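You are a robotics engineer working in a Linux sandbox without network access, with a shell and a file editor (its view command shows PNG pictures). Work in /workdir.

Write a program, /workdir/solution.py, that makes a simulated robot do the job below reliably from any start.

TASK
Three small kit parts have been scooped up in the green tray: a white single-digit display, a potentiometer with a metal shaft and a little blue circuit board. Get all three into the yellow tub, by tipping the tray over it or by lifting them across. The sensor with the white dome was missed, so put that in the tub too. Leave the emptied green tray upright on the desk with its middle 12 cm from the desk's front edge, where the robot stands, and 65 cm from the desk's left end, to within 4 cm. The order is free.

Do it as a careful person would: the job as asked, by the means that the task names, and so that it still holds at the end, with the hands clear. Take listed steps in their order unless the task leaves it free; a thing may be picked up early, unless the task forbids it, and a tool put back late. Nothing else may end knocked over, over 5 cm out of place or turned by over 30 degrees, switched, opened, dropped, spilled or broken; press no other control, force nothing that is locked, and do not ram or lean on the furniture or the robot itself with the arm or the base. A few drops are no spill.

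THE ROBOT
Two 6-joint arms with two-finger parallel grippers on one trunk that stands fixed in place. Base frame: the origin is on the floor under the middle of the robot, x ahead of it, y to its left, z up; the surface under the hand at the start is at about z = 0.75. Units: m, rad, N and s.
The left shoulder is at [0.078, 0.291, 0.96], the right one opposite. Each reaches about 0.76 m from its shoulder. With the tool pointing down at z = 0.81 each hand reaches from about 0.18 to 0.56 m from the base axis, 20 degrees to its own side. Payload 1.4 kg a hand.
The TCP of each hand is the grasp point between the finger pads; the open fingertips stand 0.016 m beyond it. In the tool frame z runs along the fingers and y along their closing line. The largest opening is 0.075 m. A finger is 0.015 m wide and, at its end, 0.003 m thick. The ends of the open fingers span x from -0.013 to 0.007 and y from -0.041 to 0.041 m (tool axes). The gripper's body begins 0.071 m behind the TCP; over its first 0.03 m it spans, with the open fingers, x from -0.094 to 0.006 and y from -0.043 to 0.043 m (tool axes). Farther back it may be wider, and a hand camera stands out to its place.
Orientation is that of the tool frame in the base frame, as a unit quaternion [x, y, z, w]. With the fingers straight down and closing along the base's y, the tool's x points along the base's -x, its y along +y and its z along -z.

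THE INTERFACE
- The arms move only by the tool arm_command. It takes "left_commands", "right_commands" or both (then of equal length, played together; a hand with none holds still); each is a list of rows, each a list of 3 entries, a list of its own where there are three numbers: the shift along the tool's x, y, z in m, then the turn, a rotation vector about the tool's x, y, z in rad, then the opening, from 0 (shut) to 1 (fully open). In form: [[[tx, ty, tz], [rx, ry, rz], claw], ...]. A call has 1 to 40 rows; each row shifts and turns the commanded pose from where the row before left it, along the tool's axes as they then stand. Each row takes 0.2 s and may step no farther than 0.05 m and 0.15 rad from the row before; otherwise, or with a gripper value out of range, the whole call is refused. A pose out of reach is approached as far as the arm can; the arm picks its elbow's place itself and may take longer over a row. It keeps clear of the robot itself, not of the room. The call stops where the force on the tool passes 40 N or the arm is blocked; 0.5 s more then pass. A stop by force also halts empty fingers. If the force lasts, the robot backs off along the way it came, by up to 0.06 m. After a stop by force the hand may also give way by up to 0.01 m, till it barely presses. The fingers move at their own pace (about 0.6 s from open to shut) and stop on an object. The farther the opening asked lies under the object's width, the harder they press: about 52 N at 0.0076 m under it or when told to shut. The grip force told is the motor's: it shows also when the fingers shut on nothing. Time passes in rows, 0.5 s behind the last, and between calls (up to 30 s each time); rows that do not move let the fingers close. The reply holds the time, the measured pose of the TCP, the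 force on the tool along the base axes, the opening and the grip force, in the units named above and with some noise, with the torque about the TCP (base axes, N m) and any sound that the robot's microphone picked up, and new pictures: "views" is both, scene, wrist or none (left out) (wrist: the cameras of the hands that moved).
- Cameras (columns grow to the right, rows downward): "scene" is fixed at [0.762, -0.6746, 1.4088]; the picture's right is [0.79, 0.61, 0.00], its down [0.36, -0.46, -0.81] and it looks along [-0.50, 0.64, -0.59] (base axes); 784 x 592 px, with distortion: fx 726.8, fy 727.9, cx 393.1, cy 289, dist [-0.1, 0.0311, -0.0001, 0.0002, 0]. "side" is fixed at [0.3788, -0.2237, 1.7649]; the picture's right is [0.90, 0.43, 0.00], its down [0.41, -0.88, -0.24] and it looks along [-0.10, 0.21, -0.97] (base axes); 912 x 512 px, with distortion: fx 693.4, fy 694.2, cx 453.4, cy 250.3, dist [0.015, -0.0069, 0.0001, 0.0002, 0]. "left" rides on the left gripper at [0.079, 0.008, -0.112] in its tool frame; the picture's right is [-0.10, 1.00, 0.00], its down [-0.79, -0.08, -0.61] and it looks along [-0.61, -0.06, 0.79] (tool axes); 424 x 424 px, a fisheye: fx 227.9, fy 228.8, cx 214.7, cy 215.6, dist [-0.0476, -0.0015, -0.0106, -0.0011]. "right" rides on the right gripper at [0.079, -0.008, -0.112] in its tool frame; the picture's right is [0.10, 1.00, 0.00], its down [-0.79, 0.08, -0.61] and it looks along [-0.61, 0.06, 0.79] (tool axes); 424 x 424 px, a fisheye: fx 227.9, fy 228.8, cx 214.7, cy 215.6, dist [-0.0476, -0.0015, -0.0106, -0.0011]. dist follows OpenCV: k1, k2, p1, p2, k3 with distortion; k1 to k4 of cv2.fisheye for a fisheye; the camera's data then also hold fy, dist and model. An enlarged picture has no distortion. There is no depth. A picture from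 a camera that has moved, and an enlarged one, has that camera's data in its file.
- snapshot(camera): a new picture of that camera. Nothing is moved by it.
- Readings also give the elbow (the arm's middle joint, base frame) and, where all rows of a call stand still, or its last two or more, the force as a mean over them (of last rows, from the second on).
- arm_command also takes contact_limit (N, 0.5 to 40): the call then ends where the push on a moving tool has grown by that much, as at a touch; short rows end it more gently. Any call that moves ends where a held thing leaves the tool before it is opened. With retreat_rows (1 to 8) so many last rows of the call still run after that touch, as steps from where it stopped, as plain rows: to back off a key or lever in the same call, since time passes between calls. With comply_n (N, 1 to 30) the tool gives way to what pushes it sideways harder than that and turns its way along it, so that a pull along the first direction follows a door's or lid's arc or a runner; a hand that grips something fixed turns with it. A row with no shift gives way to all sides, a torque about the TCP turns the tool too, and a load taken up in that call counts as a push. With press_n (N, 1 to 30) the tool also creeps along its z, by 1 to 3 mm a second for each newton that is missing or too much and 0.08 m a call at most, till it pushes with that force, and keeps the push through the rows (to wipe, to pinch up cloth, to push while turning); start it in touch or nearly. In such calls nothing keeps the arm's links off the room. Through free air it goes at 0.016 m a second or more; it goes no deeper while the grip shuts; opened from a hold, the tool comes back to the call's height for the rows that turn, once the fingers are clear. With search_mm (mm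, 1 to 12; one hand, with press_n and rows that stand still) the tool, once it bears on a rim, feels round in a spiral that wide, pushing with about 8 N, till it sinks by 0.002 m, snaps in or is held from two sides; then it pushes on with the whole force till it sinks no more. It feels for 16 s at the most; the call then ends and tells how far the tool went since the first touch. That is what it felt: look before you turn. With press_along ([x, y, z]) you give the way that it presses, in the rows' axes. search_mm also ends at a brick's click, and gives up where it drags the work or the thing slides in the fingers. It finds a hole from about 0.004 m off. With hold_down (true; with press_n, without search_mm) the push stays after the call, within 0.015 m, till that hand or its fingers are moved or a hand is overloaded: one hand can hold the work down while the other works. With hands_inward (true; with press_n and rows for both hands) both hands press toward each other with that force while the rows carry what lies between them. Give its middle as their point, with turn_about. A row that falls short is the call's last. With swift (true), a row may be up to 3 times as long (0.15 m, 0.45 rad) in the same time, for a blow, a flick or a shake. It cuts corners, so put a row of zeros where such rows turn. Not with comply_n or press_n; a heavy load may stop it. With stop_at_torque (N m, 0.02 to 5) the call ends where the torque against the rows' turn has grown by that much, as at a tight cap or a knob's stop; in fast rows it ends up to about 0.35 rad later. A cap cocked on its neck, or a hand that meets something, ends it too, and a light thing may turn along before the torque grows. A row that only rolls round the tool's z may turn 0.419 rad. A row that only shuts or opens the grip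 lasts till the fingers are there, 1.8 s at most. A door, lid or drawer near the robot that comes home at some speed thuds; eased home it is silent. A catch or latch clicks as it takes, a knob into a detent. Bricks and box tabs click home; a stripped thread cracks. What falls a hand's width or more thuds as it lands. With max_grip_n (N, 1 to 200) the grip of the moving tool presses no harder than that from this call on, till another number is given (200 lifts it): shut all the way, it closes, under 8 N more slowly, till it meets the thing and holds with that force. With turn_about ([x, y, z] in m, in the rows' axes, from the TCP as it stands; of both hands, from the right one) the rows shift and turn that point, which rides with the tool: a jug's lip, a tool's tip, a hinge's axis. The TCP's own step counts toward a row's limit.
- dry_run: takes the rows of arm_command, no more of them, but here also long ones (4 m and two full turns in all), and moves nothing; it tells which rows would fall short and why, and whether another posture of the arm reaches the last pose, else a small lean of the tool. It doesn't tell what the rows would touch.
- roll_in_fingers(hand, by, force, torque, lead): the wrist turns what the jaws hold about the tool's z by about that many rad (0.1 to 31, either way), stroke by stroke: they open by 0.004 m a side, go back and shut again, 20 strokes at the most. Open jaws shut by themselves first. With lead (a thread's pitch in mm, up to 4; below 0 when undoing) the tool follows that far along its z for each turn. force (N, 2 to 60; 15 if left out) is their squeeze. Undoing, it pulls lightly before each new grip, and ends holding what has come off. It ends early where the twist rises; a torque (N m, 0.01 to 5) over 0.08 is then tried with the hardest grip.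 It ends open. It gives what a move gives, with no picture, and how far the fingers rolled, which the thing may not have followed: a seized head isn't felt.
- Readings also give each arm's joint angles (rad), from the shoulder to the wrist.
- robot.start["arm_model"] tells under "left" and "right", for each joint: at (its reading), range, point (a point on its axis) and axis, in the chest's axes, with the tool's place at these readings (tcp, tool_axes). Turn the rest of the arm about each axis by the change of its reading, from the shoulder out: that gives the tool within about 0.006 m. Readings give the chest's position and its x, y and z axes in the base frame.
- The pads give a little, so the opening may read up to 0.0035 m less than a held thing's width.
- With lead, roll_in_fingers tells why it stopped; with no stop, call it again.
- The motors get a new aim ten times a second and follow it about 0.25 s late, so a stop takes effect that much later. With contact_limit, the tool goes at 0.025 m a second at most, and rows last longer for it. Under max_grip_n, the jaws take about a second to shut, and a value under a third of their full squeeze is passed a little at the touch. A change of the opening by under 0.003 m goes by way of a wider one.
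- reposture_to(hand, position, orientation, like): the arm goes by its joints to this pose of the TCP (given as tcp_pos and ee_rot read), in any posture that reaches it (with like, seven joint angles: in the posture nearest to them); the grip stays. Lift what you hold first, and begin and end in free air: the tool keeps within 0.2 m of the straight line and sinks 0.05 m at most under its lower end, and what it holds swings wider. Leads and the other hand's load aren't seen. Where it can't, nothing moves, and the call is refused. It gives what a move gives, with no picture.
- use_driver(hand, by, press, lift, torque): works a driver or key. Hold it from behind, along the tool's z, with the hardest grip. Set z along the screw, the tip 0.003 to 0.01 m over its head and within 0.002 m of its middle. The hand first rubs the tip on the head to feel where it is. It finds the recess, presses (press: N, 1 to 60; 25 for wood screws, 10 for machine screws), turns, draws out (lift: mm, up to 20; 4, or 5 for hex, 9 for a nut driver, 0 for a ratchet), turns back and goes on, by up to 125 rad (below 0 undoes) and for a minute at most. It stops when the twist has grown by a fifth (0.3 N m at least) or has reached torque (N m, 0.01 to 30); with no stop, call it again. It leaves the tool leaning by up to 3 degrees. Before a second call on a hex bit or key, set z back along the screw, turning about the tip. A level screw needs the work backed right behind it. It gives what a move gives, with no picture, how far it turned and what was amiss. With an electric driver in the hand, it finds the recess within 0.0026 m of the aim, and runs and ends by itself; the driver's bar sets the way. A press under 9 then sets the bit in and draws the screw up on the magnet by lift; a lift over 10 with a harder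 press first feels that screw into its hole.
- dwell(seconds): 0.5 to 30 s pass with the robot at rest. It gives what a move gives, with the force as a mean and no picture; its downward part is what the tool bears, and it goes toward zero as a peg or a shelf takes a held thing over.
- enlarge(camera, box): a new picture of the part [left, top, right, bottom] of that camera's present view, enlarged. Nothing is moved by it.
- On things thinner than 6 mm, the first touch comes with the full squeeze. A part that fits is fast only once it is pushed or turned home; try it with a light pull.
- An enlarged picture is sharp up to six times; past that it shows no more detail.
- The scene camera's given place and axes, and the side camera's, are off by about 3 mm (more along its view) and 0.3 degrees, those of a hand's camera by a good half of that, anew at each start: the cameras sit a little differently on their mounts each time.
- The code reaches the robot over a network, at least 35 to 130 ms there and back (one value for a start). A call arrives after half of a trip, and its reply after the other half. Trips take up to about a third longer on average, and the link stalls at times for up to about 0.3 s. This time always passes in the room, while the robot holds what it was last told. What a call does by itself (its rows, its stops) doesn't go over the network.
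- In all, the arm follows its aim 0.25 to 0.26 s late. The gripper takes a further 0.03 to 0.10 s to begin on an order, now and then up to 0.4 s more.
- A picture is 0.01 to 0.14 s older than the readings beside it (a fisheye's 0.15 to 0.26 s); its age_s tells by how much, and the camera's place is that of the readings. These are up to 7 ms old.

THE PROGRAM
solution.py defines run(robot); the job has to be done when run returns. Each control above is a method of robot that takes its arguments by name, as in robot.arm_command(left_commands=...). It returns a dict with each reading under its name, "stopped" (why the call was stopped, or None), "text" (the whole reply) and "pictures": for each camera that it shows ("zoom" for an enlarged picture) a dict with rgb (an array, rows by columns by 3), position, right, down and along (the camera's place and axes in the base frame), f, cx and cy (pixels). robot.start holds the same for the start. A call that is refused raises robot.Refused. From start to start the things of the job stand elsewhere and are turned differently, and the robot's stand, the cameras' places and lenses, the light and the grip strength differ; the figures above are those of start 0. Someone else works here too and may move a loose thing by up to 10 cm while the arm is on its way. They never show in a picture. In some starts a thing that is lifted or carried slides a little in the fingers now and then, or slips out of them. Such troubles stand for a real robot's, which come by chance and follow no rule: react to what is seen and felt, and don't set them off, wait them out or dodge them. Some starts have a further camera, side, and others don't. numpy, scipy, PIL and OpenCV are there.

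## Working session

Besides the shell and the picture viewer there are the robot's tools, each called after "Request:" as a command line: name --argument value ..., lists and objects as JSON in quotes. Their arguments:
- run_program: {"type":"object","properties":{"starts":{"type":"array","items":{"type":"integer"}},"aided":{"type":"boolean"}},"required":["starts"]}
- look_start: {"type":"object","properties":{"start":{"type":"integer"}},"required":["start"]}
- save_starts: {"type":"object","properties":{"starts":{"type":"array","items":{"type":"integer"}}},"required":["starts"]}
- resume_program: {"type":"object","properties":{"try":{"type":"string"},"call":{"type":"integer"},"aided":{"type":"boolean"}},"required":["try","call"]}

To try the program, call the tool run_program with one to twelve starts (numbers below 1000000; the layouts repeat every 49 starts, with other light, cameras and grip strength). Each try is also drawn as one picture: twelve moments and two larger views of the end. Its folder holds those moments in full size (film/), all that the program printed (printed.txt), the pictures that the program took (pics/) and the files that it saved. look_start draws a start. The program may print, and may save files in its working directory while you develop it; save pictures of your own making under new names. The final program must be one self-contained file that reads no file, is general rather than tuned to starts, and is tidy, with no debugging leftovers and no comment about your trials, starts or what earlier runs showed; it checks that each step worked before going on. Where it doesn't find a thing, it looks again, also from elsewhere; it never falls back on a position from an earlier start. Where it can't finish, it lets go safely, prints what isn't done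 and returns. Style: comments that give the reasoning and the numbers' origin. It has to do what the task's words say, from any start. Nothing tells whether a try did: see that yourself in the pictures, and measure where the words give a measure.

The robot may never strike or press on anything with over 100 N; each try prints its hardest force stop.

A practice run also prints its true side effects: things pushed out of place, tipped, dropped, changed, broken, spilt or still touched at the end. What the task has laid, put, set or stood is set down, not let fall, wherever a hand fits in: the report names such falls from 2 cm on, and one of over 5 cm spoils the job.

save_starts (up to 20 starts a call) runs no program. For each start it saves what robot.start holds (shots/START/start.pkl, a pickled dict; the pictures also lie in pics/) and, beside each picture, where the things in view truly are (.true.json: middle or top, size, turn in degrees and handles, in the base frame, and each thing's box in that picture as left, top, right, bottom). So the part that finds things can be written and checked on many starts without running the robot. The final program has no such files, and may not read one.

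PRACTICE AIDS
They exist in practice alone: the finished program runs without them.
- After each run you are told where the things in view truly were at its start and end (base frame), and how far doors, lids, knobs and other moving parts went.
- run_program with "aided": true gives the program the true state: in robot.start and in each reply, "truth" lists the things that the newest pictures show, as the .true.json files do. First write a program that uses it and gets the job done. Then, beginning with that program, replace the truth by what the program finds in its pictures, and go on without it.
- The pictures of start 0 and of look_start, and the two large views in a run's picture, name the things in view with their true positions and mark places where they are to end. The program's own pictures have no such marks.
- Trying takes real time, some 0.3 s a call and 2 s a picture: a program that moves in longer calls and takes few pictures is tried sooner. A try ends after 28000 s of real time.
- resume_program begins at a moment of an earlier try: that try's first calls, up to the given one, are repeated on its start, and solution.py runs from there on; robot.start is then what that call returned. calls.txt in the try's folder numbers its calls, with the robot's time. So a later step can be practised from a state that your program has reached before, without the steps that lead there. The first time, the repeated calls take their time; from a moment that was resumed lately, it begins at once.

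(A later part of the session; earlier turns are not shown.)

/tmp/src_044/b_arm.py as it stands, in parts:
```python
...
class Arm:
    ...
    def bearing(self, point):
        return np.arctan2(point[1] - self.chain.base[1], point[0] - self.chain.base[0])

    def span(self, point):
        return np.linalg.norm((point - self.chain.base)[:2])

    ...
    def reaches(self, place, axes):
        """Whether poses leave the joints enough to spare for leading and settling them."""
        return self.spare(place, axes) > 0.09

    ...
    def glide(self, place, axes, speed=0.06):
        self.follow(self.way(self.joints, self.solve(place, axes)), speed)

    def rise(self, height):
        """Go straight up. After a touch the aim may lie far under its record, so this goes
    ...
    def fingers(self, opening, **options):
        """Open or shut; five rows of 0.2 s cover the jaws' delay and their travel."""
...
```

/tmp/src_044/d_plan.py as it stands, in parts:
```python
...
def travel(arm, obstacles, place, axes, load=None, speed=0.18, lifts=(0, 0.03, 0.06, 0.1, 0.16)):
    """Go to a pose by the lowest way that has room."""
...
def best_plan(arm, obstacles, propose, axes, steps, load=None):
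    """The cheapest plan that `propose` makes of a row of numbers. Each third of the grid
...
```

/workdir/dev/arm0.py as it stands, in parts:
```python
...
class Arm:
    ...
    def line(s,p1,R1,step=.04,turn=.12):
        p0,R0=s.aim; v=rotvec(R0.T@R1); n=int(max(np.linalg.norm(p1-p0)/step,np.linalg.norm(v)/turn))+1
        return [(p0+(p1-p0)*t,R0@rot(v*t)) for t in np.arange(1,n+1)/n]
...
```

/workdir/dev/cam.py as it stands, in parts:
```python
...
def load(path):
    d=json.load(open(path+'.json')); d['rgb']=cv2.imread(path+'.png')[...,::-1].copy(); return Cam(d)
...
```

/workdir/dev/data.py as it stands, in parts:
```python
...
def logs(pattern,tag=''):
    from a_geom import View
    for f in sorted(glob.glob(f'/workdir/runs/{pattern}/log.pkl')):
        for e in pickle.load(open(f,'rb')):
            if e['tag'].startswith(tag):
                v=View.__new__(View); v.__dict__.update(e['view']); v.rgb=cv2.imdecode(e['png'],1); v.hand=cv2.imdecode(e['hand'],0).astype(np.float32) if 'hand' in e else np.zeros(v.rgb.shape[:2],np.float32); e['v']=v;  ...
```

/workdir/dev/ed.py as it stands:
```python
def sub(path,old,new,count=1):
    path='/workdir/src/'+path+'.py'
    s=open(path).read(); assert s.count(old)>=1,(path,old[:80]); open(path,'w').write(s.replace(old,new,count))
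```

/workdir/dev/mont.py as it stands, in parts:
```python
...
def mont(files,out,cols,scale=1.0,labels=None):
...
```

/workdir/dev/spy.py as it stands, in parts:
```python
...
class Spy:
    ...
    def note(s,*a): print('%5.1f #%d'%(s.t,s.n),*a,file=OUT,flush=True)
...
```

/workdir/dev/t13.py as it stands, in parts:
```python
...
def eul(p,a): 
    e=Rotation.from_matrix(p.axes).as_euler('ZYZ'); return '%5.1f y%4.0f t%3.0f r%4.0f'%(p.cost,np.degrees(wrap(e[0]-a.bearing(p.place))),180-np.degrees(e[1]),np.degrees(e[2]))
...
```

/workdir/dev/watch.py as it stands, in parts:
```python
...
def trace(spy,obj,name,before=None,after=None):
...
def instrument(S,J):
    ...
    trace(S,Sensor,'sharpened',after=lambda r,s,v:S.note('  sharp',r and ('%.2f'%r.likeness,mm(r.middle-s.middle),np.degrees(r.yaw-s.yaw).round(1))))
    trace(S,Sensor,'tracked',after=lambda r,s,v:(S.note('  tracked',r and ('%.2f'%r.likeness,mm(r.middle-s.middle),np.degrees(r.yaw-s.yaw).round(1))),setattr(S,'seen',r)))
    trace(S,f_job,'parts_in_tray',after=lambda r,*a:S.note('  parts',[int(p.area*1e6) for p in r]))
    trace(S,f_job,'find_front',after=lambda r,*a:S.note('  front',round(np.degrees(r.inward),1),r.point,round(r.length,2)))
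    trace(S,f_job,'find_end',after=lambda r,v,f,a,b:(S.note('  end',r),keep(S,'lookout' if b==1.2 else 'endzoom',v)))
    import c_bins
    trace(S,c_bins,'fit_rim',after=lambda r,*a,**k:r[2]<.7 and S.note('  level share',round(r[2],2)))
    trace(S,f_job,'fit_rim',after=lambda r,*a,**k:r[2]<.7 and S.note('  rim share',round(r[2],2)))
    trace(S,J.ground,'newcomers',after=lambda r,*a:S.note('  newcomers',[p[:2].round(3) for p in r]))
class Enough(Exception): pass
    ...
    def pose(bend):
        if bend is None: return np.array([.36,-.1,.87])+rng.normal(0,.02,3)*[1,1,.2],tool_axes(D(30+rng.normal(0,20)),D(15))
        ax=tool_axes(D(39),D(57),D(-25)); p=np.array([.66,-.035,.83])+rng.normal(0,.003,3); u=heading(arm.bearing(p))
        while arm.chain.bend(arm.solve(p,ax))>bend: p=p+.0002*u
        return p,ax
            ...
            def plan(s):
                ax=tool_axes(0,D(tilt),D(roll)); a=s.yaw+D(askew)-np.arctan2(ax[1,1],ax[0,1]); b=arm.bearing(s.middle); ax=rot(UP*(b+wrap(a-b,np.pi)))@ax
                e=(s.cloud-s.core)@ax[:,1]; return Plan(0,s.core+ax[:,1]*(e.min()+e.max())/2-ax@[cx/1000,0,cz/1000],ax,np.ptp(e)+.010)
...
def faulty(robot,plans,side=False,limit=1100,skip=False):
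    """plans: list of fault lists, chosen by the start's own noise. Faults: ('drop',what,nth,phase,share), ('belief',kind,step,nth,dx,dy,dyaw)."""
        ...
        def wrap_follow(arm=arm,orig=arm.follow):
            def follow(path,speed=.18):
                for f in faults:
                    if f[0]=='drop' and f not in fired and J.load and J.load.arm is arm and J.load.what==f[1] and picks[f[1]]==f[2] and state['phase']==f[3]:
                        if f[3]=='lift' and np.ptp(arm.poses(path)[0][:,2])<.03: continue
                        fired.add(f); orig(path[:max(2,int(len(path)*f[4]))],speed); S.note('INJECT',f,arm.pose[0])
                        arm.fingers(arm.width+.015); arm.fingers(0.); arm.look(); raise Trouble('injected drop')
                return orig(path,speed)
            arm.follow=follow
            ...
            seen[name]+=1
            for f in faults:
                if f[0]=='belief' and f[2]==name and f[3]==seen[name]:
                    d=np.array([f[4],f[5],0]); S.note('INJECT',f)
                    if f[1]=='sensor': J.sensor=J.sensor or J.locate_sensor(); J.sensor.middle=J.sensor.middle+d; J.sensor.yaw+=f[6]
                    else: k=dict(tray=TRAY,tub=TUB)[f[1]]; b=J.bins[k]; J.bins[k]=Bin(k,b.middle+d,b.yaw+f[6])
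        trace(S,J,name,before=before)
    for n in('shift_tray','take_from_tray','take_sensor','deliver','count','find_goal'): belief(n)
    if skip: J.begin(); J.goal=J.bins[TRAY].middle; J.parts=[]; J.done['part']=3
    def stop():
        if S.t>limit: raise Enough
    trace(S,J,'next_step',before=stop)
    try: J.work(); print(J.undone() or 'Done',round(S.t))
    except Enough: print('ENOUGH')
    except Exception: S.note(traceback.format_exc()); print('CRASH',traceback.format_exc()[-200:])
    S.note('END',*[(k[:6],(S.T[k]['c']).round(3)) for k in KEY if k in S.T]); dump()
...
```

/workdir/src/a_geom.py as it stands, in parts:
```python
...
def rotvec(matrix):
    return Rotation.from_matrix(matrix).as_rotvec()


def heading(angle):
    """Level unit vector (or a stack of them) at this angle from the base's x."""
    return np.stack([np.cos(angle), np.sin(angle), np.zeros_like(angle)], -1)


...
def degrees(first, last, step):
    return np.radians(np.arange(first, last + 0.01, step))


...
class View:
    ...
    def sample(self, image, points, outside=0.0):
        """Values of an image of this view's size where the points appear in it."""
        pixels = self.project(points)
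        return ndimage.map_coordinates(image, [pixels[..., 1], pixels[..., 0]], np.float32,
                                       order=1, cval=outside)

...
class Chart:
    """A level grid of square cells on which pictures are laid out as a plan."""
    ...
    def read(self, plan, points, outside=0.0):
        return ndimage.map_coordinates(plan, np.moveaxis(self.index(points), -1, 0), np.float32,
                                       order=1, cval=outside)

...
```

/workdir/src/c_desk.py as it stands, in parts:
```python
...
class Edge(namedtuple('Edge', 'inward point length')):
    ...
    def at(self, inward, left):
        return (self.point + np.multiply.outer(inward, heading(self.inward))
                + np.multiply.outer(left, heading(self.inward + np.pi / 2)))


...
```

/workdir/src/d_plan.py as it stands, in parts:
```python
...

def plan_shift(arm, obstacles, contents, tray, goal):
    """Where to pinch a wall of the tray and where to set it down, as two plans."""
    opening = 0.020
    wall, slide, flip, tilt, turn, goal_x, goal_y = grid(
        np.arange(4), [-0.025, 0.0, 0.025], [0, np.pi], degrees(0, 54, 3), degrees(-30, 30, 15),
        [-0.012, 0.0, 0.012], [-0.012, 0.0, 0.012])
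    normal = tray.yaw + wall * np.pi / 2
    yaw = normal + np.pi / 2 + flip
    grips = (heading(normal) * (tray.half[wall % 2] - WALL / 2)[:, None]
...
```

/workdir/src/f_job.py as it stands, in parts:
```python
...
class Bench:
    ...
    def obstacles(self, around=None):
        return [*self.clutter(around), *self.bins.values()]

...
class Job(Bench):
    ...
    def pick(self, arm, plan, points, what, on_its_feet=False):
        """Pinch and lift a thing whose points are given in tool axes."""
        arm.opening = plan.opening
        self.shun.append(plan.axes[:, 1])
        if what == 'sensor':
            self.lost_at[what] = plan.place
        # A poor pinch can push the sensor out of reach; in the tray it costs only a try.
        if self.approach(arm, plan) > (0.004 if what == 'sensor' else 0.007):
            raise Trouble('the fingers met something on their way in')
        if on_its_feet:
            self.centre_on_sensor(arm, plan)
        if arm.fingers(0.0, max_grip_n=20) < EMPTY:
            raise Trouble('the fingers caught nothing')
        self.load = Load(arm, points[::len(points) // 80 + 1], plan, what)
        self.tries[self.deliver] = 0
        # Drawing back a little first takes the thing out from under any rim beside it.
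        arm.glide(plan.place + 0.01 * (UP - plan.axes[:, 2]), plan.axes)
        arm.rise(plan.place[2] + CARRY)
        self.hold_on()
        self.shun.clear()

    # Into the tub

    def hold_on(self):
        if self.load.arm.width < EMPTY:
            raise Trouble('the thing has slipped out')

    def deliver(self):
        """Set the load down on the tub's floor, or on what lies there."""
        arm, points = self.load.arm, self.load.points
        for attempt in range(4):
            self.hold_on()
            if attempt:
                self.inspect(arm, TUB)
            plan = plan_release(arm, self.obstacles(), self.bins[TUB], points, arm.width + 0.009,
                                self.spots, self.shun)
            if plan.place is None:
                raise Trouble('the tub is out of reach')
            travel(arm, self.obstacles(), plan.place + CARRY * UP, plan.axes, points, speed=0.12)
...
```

```bash
cd /workdir/dev; python - <<'EOF'
from data import *
from d_plan import *
ims=[];lab=[]
for run in('046_start25','045_start0'):
  for e in logs(run,'wide r'):
    v=e['v']; c=np.array([.719,-.007,.764]) if '25' in run else np.array([.619,-.107,.764])
    if np.linalg.norm((v.position-c)[:2])<.25 and v.position[2]>.86:
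        ch=Chart(c,.13,.0005); P=ch.at(.755)[::-1,::-1]
        i=np.dstack([v.sample(np.float32(v.rgb[...,k]),P) for k in(2,1,0)]); i=np.uint8(np.clip(i*1.5,0,255)).copy()
        b=np.arctan2(c[1]+.291,c[0]-.078)
        for d in(0,.02,.04,.06): cv2.circle(i,(int(260+d*np.sin(b)*2000),int(260+d*np.cos(b)*2000)),3 if d else 40,(0,0,255),1)
        ims.append(i); lab.append('%s %d'%(run,e['n']))
mont(ims[:6],'/tmp/a.png',3,1.0,lab[:6]); print(lab)
EOF
```

```text
['045_start0 279']
```

View /tmp/a.png

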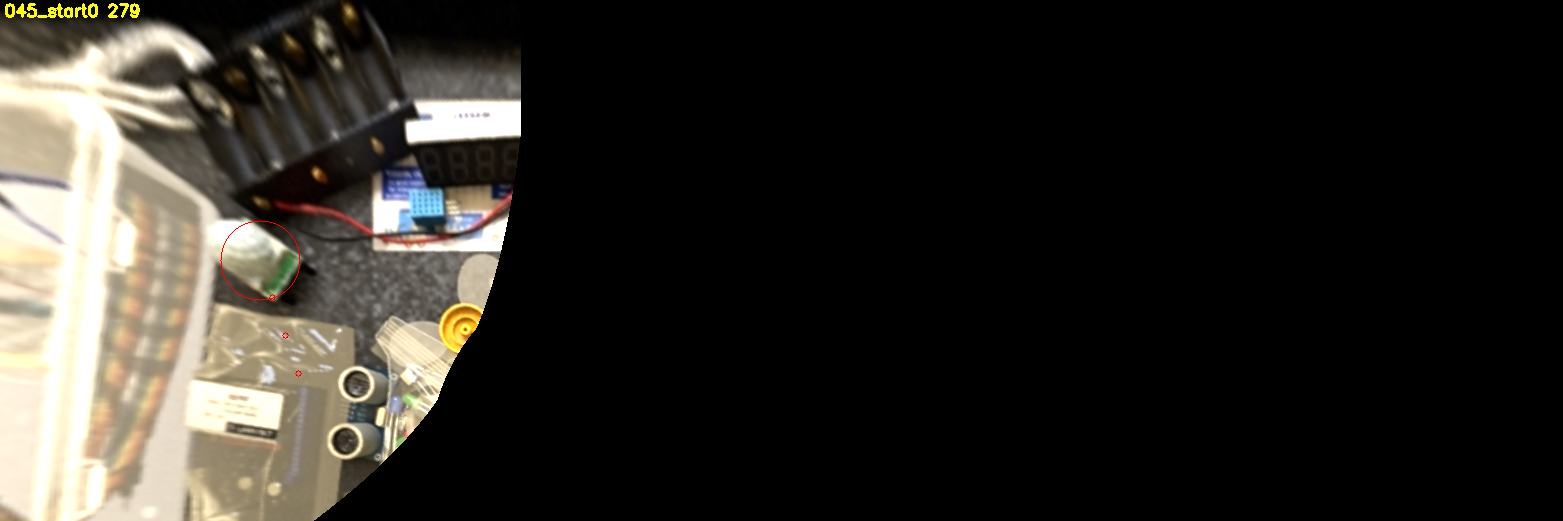

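```bash
cd /workdir; cat > /tmp/e.py <<'EOF'
import sys; sys.path.insert(0,'/workdir/dev')
from ed import sub
sub('d_plan','''def plan_shift(''','''def plan_nearer(arm, obstacles, grasp, middle):
    """The nearest pose, as high and as steep as a grasp, that stands the thing with this
    middle on bare wood, well within reach and with 4 cm of room round it."""
    def propose(span, swing, twist):
        turns = rot((swing + twist)[:, None] * UP)
        spots = arm.chain.base * [1, 1, 0] + span[:, None] * heading(arm.bearing(middle) + swing) + middle[2] * UP
        places, axes = spots + turns @ (grasp.place - middle), turns @ grasp.axes
        costs = 20 * np.linalg.norm(spots - middle, axis=1) + 10 * abs(swing) + abs(twist)
        usable = (0.35 < span) & (span < 0.6) & arm.reaches(places, axes) & arm.reaches(places + HOVER * UP, axes)
        return Plan(np.where(usable, costs, np.inf), places, axes, np.full(len(span), grasp.opening))

    room = np.vstack([middle + radius * heading(degrees(0, 345, 15)) for radius in (0.012, 0.023, 0.034)])
    return best_plan(arm, obstacles, propose, (np.linspace(0.36, 0.58, 12), degrees(-40, 40, 4), degrees(-30, 30, 15)),
                     [0.01, 0.03, 0.1], (room - 0.005 * UP - grasp.place) @ grasp.axes)


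def plan_shift(''')
sub('f_job','''        arm.glide(plan.place + 0.01 * (UP - plan.axes[:, 2]), plan.axes)
        arm.rise(plan.place[2] + CARRY)
        self.hold_on()
        self.shun.clear()
''','''        arm.glide(plan.place + 0.01 * (UP - plan.axes[:, 2]), plan.axes)
        if nearer.place is not None:
            self.stand_nearer(nearer)
        else:
            arm.rise(plan.place[2] + CARRY)
            self.hold_on()
        self.shun.clear()

    def stand_nearer(self, plan):
        """Keeping the sensor low and upright, stand it where it can be taken anew."""
        (arm, points, grasp, _), sensor = self.load, self.sensor
        arm.rise(grasp.place[2] + HOVER)
        travel(arm, self.obstacles(), plan.place + HOVER * UP, plan.axes, points, speed=0.12)
        arm.glide(plan.place, plan.axes, speed=0.03)
        self.hold_on()
        arm.fingers(plan.opening)
        self.load, turn = None, plan.axes @ grasp.axes.T
        sensor.middle = plan.place + turn @ (sensor.middle - grasp.place)
        sensor.yaw += rotvec(turn)[2]
        self.lost_at['sensor'] = sensor.middle
        arm.rise(plan.place[2] + CARRY)
''')
sub('f_job','''        # A poor pinch can push the sensor out of reach;''','''        # Far out, the sensor can be reached only with a sloping closing line. That holds it by
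        # edges, from which it may slip, so it is not carried high and far like that.
        sloping = on_its_feet and abs(plan.axes[2, 1]) > np.sin(np.radians(10))
        nearer = plan_nearer(arm, self.obstacles(), plan, self.sensor.middle) if sloping else NO_PLAN
        # A poor pinch can push the sensor out of reach;''')
w=open('/workdir/dev/watch.py').read()
w=w.replace("J.parts=[]; J.done['part']=3\n","J.parts=[]; J.done['part']=3; J.take_from_tray=lambda *a:None\n")
w=w.replace("    trace(S,J.ground,'newcomers'","    trace(S,J,'stand_nearer',before=lambda p:S.note('NEARER',round(p.cost,1),p.place,eul(p,J.load.arm)),after=lambda r,p:S.note('  stood',J.sensor.middle,np.degrees(J.sensor.yaw).round()))\n    trace(S,J.ground,'newcomers'")
open('/workdir/dev/watch.py','w').write(w)
EOF
python /tmp/e.py
cat > solution.py <<'EOF'
import sys; sys.path.insert(0,'/workdir/dev')
import watch
def run(robot): watch.faulty(robot,[],skip=True,limit=500)
EOF
```

```text
(no output)
```

Request:
run_program --starts '[11,23,25,1006]' --aided true

```text
start 11: the program ran to its end; ended at 158 s after 85 calls; force stops 0; side effects: none; picture: runs/047_start11/film.png
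truly, at the start (base frame, m): motion sensor middle [0.719, -0.007, 0.764], turned -34.0 degrees; spent cell tub top [0.439, 0.088, 0.752], turned -102.0 degrees; motor driver board middle [0.537, 0.2, 0.76], turned -90.0 degrees; single-digit display middle [0.475, 0.197, 0.759], turned -90.0 degrees; potentiometer middle [0.506, 0.205, 0.762], turned -90.0 degrees; parts tray middle [0.493, 0.21, 0.763], turned 0.0 degrees; desk middle [0.75, -0.1, 0.375], turned -90.0 degrees; spent cell tub middle [0.439, 0.088, 0.775], turned -102.0 degrees; remote right key middle [0.615, -0.27, 0.759], slid to -0.0 (shut 0.0, open 0.0); remote three key middle [0.611, -0.252, 0.759], slid to -0.0 (shut 0.0, open 0.0); remote six key middle [0.609, -0.242, 0.759], slid to -0.0 (shut 0.0, open 0.0); remote nine key middle [0.606, -0.232, 0.759], slid to -0.0 (shut 0.0, open 0.0); remote up key middle [0.629, -0.278, 0.759], slid to -0.0 (shut 0.0, open 0.0); remote hash key middle [0.604, -0.223, 0.759], slid to -0.0 (shut 0.0, open 0.0); remote ok key middle [0.626, -0.268, 0.759], slid to -0.0 (shut 0.0, open 0.0); remote down key middle [0.624, -0.259, 0.759], slid to -0.0 (shut 0.0, open 0.0)
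truly, at the end (base frame, m): motion sensor middle [0.437, 0.074, 0.764], turned -10.0 degrees; spent cell tub top [0.439, 0.088, 0.752], turned -102.0 degrees; motor driver board middle [0.537, 0.2, 0.76], turned -90.0 degrees; single-digit display middle [0.475, 0.197, 0.759], turned -90.0 degrees; potentiometer middle [0.506, 0.205, 0.762], turned -90.0 degrees; parts tray middle [0.493, 0.21, 0.763], turned 0.0 degrees; desk middle [0.75, -0.1, 0.375], turned -90.0 degrees
truly, parts that move: remote right key slides from 0 (shut) to 0 (open) mm: -0 at the start, -0 to -0 on the way, -0 at the end; remote three key slides from 0 (shut) to 0 (open) mm: -0 at the start, -0 to -0 on the way, -0 at the end; remote six key slides from 0 (shut) to 0 (open) mm: -0 at the start, -0 to -0 on the way, -0 at the end; remote nine key slides from 0 (shut) to 0 (open) mm: -0 at the start, -0 to -0 on the way, -0 at the end; remote up key slides from 0 (shut) to 0 (open) mm: -0 at the start, -0 to -0 on the way, -0 at the end; remote hash key slides from 0 (shut) to 0 (open) mm: -0 at the start, -0 to -0 on the way, -0 at the end; remote ok key slides from 0 (shut) to 0 (open) mm: -0 at the start, -0 to -0 on the way, -0 at the end; remote down key slides from 0 (shut) to 0 (open) mm: -0 at the start, -0 to -0 on the way, -0 at the end
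[]
Done 156

start 23: the program ran to its end; ended at 173 s after 90 calls; force stops 0; side effects: none; picture: runs/047_start23/film.png
truly, at the start (base frame, m): motion sensor middle [0.719, -0.007, 0.764], turned -34.0 degrees; spent cell tub top [0.344, 0.012, 0.752], turned -16.0 degrees; motor driver board middle [0.537, 0.2, 0.76], turned -90.0 degrees; single-digit display middle [0.475, 0.197, 0.759], turned -90.0 degrees; potentiometer middle [0.506, 0.205, 0.762], turned -90.0 degrees; parts tray middle [0.493, 0.21, 0.763], turned 0.0 degrees; desk middle [0.75, -0.1, 0.375], turned -90.0 degrees; potentiometer shaft middle [0.518, 0.2, 0.762], turned to 0.0 degrees (shut 0.0, open 300.0); spent cell tub middle [0.344, 0.012, 0.775], turned -16.0 degrees; fan rig switch middle [0.599, -0.57, 0.779], slid to 0.0 (shut 0.0, open 0.008); remote right key middle [0.615, -0.27, 0.759], slid to -0.0 (shut 0.0, open 0.0); remote six key middle [0.609, -0.242, 0.759], slid to -0.0 (shut 0.0, open 0.0); jumper wire middle [0.634, 0.071, 0.755], turned 0.0 degrees; remote nine key middle [0.606, -0.232, 0.759], slid to -0.0 (shut 0.0, open 0.0); jumper wire middle [0.638, 0.074, 0.755], turned 0.0 degrees; remote ok key middle [0.626, -0.268, 0.759], slid to -0.0 (shut 0.0, open 0.0)
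truly, at the end (base frame, m): motion sensor middle [0.321, 0.002, 0.763], turned 170.0 degrees; spent cell tub top [0.344, 0.012, 0.752], turned -16.0 degrees; motor driver board middle [0.537, 0.2, 0.76], turned -90.0 degrees; single-digit display middle [0.475, 0.197, 0.759], turned -90.0 degrees; potentiometer middle [0.506, 0.205, 0.762], turned -90.0 degrees; parts tray middle [0.493, 0.21, 0.763], turned 0.0 degrees; desk middle [0.75, -0.1, 0.375], turned -90.0 degrees; fan rig switch middle [0.599, -0.57, 0.779], slid to 0.0 (shut 0.0, open 0.008)
truly, parts that move: potentiometer shaft turns from 0 (shut) to 300 (open) degrees: 0 at the start, 0 to 0 on the way, 0 at the end; fan rig switch slides from 0 (shut) to 8 (open) mm: 0 at the start, 0 to 0 on the way, 0 at the end; remote right key slides from 0 (shut) to 0 (open) mm: -0 at the start, -0 to -0 on the way, -0 at the end; remote six key slides from 0 (shut) to 0 (open) mm: -0 at the start, -0 to -0 on the way, -0 at the end; remote nine key slides from 0 (shut) to 0 (open) mm: -0 at the start, -0 to -0 on the way, -0 at the end; remote ok key slides from 0 (shut) to 0 (open) mm: -0 at the start, -0 to -0 on the way, -0 at the end; remote hash key slides from 0 (shut) to 0 (open) mm: -0 at the start, -0 to -0 on the way, -0 at the end; remote down key slides from 0 (shut) to 0 (open) mm: -0 at the start, -0 to -0 on the way, -0 at the end
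[]
Done 171

start 25: the program ran to its end; ended at 177 s after 95 calls; force stops 0; side effects: none; picture: runs/047_start25/film.png
truly, at the start (base frame, m): motion sensor middle [0.719, -0.007, 0.764], turned -34.0 degrees; spent cell tub top [0.453, -0.044, 0.752], turned -51.0 degrees; motor driver board middle [0.537, 0.2, 0.76], turned -90.0 degrees; single-digit display middle [0.475, 0.197, 0.759], turned -90.0 degrees; potentiometer middle [0.506, 0.205, 0.762], turned -90.0 degrees; parts tray middle [0.493, 0.21, 0.763], turned 0.0 degrees; desk middle [0.75, -0.1, 0.375], turned -90.0 degrees; potentiometer shaft middle [0.518, 0.2, 0.762], turned to 0.0 degrees (shut 0.0, open 300.0); spent cell tub middle [0.453, -0.044, 0.775], turned -51.0 degrees; fan rig switch middle [0.599, -0.57, 0.779], slid to 0.0 (shut 0.0, open 0.008); fresh alkaline cell middle [0.657, -0.39, 0.761], turned -90.0 degrees; sleeved remote control middle [0.62, -0.244, 0.756], turned -168.0 degrees; left kit box clip middle [0.657, 0.361, 0.766], turned to 80.0 degrees (shut 0.0, open 80.0); jumper wire middle [0.634, 0.071, 0.755], turned 0.0 degrees; jumper wire middle [0.638, 0.074, 0.755], turned 0.0 degrees; fresh alkaline cell middle [0.674, -0.39, 0.761], turned -90.0 degrees
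truly, at the end (base frame, m): motion sensor middle [0.443, -0.052, 0.764], turned -49.0 degrees; spent cell tub top [0.453, -0.044, 0.752], turned -51.0 degrees; motor driver board middle [0.537, 0.2, 0.76], turned -90.0 degrees; single-digit display middle [0.475, 0.197, 0.759], turned -90.0 degrees; potentiometer middle [0.506, 0.205, 0.762], turned -90.0 degrees; parts tray middle [0.493, 0.21, 0.763], turned 0.0 degrees; desk middle [0.75, -0.1, 0.375], turned -90.0 degrees; fan rig switch middle [0.599, -0.57, 0.779], slid to 0.0 (shut 0.0, open 0.008); speed knob middle [0.595, -0.656, 0.782], turned to 0.0 degrees (shut 0.0, open 270.0)
truly, parts that move: potentiometer shaft turns from 0 (shut) to 300 (open) degrees: 0 at the start, 0 to 0 on the way, 0 at the end; fan rig switch slides from 0 (shut) to 8 (open) mm: 0 at the start, 0 to 0 on the way, 0 at the end; left kit box clip turns from 0 (shut) to 80 (open) degrees: 80 at the start, 80 to 80 on the way, 80 at the end; speed knob turns from 0 (shut) to 270 (open) degrees: 0 at the start, 0 to 0 on the way, 0 at the end; kit box lid turns from 0 (shut) to 186 (open) degrees: 186 at the start, 186 to 186 on the way, 186 at the end; contact spring slides from 0 (shut) to 8 (open) mm: -0 at the start, -0 to -0 on the way, -0 at the end; remote six key slides from 0 (shut) to 0 (open) mm: -0 at the start, -0 to -0 on the way, -0 at the end; remote three key slides from 0 (shut) to 0 (open) mm: -0 at the start, -0 to -0 on the way, -0 at the end
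[]
Done 175

start 1006: the program ran to its end; ended at 163 s after 83 calls; force stops 0; side effects: none; picture: runs/047_start1006/film.png
truly, at the start (base frame, m): motion sensor middle [0.719, -0.057, 0.764], turned -34.0 degrees; spent cell tub top [0.468, -0.116, 0.752], turned 48.0 degrees; motor driver board middle [0.537, 0.15, 0.76], turned -90.0 degrees; single-digit display middle [0.475, 0.147, 0.759], turned -90.0 degrees; potentiometer middle [0.506, 0.155, 0.762], turned -90.0 degrees; parts tray middle [0.492, 0.16, 0.763], turned 0.0 degrees; desk middle [0.75, -0.15, 0.375], turned -90.0 degrees; remote right key middle [0.615, -0.32, 0.759], slid to -0.0 (shut 0.0, open 0.0); remote three key middle [0.611, -0.302, 0.759], slid to -0.0 (shut 0.0, open 0.0); remote six key middle [0.609, -0.292, 0.759], slid to -0.0 (shut 0.0, open 0.0); remote nine key middle [0.606, -0.282, 0.759], slid to -0.0 (shut 0.0, open 0.0); remote hash key middle [0.604, -0.273, 0.759], slid to -0.0 (shut 0.0, open 0.0); spent cell tub middle [0.468, -0.116, 0.775], turned 48.0 degrees; fan rig switch middle [0.599, -0.62, 0.779], slid to 0.0 (shut 0.0, open 0.008); remote up key middle [0.628, -0.328, 0.759], slid to -0.0 (shut 0.0, open 0.0); remote ok key middle [0.626, -0.318, 0.759], slid to -0.0 (shut 0.0, open 0.0)
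truly, at the end (base frame, m): motion sensor middle [0.462, -0.125, 0.764], turned -45.0 degrees; spent cell tub top [0.468, -0.116, 0.752], turned 48.0 degrees; motor driver board middle [0.537, 0.15, 0.76], turned -90.0 degrees; single-digit display middle [0.475, 0.147, 0.759], turned -90.0 degrees; potentiometer middle [0.506, 0.155, 0.762], turned -90.0 degrees; parts tray middle [0.492, 0.16, 0.763], turned 0.0 degrees; desk middle [0.75, -0.15, 0.375], turned -90.0 degrees; fan rig switch middle [0.599, -0.62, 0.779], slid to 0.0 (shut 0.0, open 0.008)
truly, parts that move: remote right key slides from 0 (shut) to 0 (open) mm: -0 at the start, -0 to -0 on the way, -0 at the end; remote three key slides from 0 (shut) to 0 (open) mm: -0 at the start, -0 to -0 on the way, -0 at the end; remote six key slides from 0 (shut) to 0 (open) mm: -0 at the start, -0 to -0 on the way, -0 at the end; remote nine key slides from 0 (shut) to 0 (open) mm: -0 at the start, -0 to -0 on the way, -0 at the end; remote hash key slides from 0 (shut) to 0 (open) mm: -0 at the start, -0 to -0 on the way, -0 at the end; fan rig switch slides from 0 (shut) to 8 (open) mm: 0 at the start, 0 to 0 on the way, 0 at the end; remote up key slides from 0 (shut) to 0 (open) mm: -0 at the start, -0 to -0 on the way, -0 at the end; remote ok key slides from 0 (shut) to 0 (open) mm: -0 at the start, -0 to -0 on the way, -0 at the end
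[]
Done 160
```

```bash
cd /workdir; for r in 11 23 25 1006; do echo "=== $r"; grep "approach\|NEARER\|stood\|MOVED\|fingers 0.0 \|sight\|FORCE\|TEXT" runs/047_start$r/notes.txt | cut -c1-140 | tail -n +3; done
```

```text
=== 11
 73.4 #38    MOVED motion sensor [ 0.719 -0.007  0.764] -> [ 0.723 -0.008  0.764] -35.0 0
 74.5 #39 approach right 0.8  25.6 y  14 t 58 r -31 o 37.7 err [ 0.7  0.4 -0.1] bend 0.33
 81.5 #45   fingers 0.0 0.026
 83.0 #46    MOVED motion sensor [ 0.724 -0.008  0.764] -> [ 0.717 -0.011  0.784] -34.0 1
 83.0 #46 NEARER 5.7 [ 0.4937 -0.109   0.7732]   5.7 y  14 t 58 r -31
 86.5 #47    MOVED motion sensor [ 0.717 -0.011  0.784] -> [ 0.499 -0.106  0.797] -35.0 1
 88.3 #48    MOVED motion sensor [ 0.499 -0.106  0.797] -> [ 0.494 -0.109  0.767] -34.0 1
 90.1 #49    MOVED motion sensor [ 0.494 -0.109  0.767] -> [ 0.496 -0.106  0.762] -34.0 0
 92.4 #50   stood [ 0.502  -0.1079  0.7616] 144.0
102.2 #53 sight 0.53 [ 0.5015 -0.1087  0.7604] 145.0
108.0 #56 sight 0.34 [ 0.5019 -0.1082  0.7607] 145.0
114.3 #59 approach right 1.1   1.2 y  32 t 15 r  -0 o 38.1 err [0.5 0.9 0.2] bend 1.15
121.6 #65   fingers 0.0 0.0244
131.2 #68    MOVED motion sensor [ 0.494 -0.11   0.831] -> [0.44  0.071 0.849] -11.0 1
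134.0 #71    MOVED motion sensor [0.44  0.071 0.849] -> [0.438 0.074 0.825] -10.0 1
140.8 #76 approach right 0.9   4.0 y  35 t 15 r  -1 o 33.4 err [-0.4  0.3 -0.6] bend 0.65
=== 23
 95.7 #48 approach right 1.0  24.4 y  17 t 58 r -26 o 38.0 err [ 1.  -0.3  0.1] bend 0.35
101.7 #53   fingers 0.0 0.0258
103.1 #54    MOVED motion sensor [ 0.72  -0.007  0.764] -> [ 0.713 -0.014  0.784] -34.0 1
103.1 #54 NEARER 4.8 [ 0.4946 -0.1088  0.7731]   4.8 y  17 t 58 r -26
106.5 #55    MOVED motion sensor [ 0.713 -0.014  0.784] -> [ 0.497 -0.107  0.796] -35.0 1
112.5 #58   stood [ 0.502  -0.1069  0.7617] 145.0
123.2 #61 sight 0.51 [ 0.5012 -0.1081  0.7602] 145.0
128.9 #64 sight 0.31 [ 0.5011 -0.1082  0.7613] 146.0
135.1 #67 approach right 1.3   1.2 y  32 t 15 r  -0 o 38.2 err [ 1.2  0.  -0.3] bend 1.14
142.2 #73   fingers 0.0 0.0244
143.5 #74    MOVED motion sensor [ 0.499 -0.109  0.762] -> [ 0.494 -0.111  0.781] -35.0 0
150.8 #76    MOVED motion sensor [ 0.492 -0.112  0.829] -> [ 0.342 -0.002  0.846] -16.0 13
157.0 #81 approach right 0.8   3.1 y  27 t  2 r  -2 o 33.4 err [0.4 0.6 0.4] bend 1.26
158.8 #82    MOVED motion sensor [ 0.341 -0.002  0.777] -> [ 0.334 -0.003  0.768] -25.0 46
160.9 #83    MOVED motion sensor [ 0.334 -0.003  0.768] -> [0.321 0.002 0.763] 170.0 136
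=== 25
100.1 #54    FORCE [-16.4, -7.7, 3.6] [0.711, -0.0033, 0.7923]
101.1 #55 approach right 0.7  20.3 y  18 t 57 r -24 o 36.0 err [ 0.3 -0.  -0.6] bend 0.36
108.2 #61   fingers 0.0 0.0244
109.6 #62    MOVED motion sensor [ 0.721 -0.008  0.765] -> [ 0.715 -0.01   0.785] -34.0 4
109.6 #62 NEARER 5.2 [ 0.4935 -0.1115  0.7737]   5.2 y  35 t 57 r -24
113.0 #63    MOVED motion sensor [ 0.715 -0.01   0.785] -> [ 0.504 -0.106  0.791] -17.0 3
118.6 #66   stood [ 0.4996 -0.1076  0.7622] 162.0
130.3 #69 sight 0.54 [ 0.5028 -0.1052  0.7606] 166.0
137.1 #72 sight 0.44 [ 0.5019 -0.1069  0.7612] 166.0
143.1 #75 approach right 1.0   1.8 y  53 t 21 r  -0 o 38.0 err [0.3 0.1 1. ] bend 1.19
147.3 #78    MOVED motion sensor [ 0.507 -0.109  0.762] -> [ 0.511 -0.109  0.762] -14.0 0
147.3 #78   fingers 0.0 0.0244
148.7 #79    MOVED motion sensor [ 0.511 -0.109  0.762] -> [ 0.506 -0.111  0.781] -14.0 1
155.4 #81    MOVED motion sensor [ 0.504 -0.112  0.83 ] -> [ 0.447 -0.053  0.849] -53.0 17
158.1 #84    MOVED motion sensor [ 0.448 -0.053  0.849] -> [ 0.442 -0.053  0.825] -52.0 17
160.5 #85    MOVED motion sensor [ 0.442 -0.053  0.825] -> [ 0.445 -0.05   0.778] -52.0 17
161.5 #86 approach right 1.3   2.5 y   4 t  4 r  -1 o 33.4 err [ 0.3 -0.3 -1.2] bend 0.99
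=== 1006
 81.4 #40 approach right 1.1  15.2 y  23 t 55 r -21 o 38.4 err [1.1 0.  0.1] bend 0.35
 88.6 #46   fingers 0.0 0.0257
 90.0 #47    MOVED motion sensor [ 0.719 -0.058  0.765] -> [ 0.714 -0.064  0.784] -35.0 0
 90.0 #47 NEARER 6.9 [ 0.407  -0.1708  0.7728]   6.9 y   6 t 55 r -21
 95.2 #48    MOVED motion sensor [ 0.714 -0.064  0.784] -> [ 0.414 -0.176  0.796] -52.0 0
 97.0 #49    MOVED motion sensor [ 0.414 -0.176  0.796] -> [ 0.417 -0.175  0.769] -53.0 1
 98.8 #50    MOVED motion sensor [ 0.417 -0.175  0.769] -> [ 0.42  -0.178  0.762] -53.0 0
101.0 #51   stood [ 0.4137 -0.1702  0.7617] 128.0
112.5 #54 sight 0.35 [ 0.4156 -0.174   0.7618] 127.0
118.3 #57 sight 0.4 [ 0.4162 -0.1737  0.7618] 127.0
124.5 #60 approach right 0.7   0.9 y  18 t 15 r   0 o 38.0 err [-0.6  0.1  0.1] bend 1.72
129.6 #64   fingers 0.0 0.0244
131.1 #65    MOVED motion sensor [ 0.421 -0.179  0.762] -> [ 0.418 -0.18   0.782] -53.0 0
138.1 #67    MOVED motion sensor [ 0.417 -0.181  0.832] -> [ 0.461 -0.128  0.849] -43.0 13
140.9 #70    MOVED motion sensor [ 0.461 -0.128  0.849] -> [ 0.458 -0.127  0.829] -42.0 13
144.6 #72    MOVED motion sensor [ 0.46  -0.125  0.78 ] -> [ 0.457 -0.127  0.776] -43.0 14
146.6 #74    MOVED motion sensor [ 0.457 -0.127  0.778] -> [ 0.461 -0.125  0.779] -42.0 13
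146.6 #74 approach right 2.7   3.0 y  24 t  2 r   0 o 33.4 err [1.9 1.6 0.9] bend 1.02
```

```bash
cd /workdir; python - <<'EOF'
w=open('/workdir/dev/watch.py').read()
w=w.replace("S.note('INJECT',f,arm.pose[0])\n","S.note('INJECT',f,arm.pose[0])\n                        if len(f)>5: p,ax=arm.pose; arm.glide(p,rot(np.radians(f[5])*heading(arm.bearing(p)+np.pi/2))@ax,.12)\n")
open('/workdir/dev/watch.py','w').write(w)
EOF
cat > solution.py <<'EOF'
import sys; sys.path.insert(0,'/workdir/dev')
import watch
P={0:[('drop','sensor',1,'lift',.95,35)],
   3:[('drop','sensor',1,'carry',.1,30)],
   6:[('drop','sensor',1,'carry',.25,35)],
   12:[('drop','sensor',1,'carry',.8,20)],
   }
def run(robot): watch.faulty(robot,P,skip=True,limit=520)
EOF
```

```text
(no output)
```

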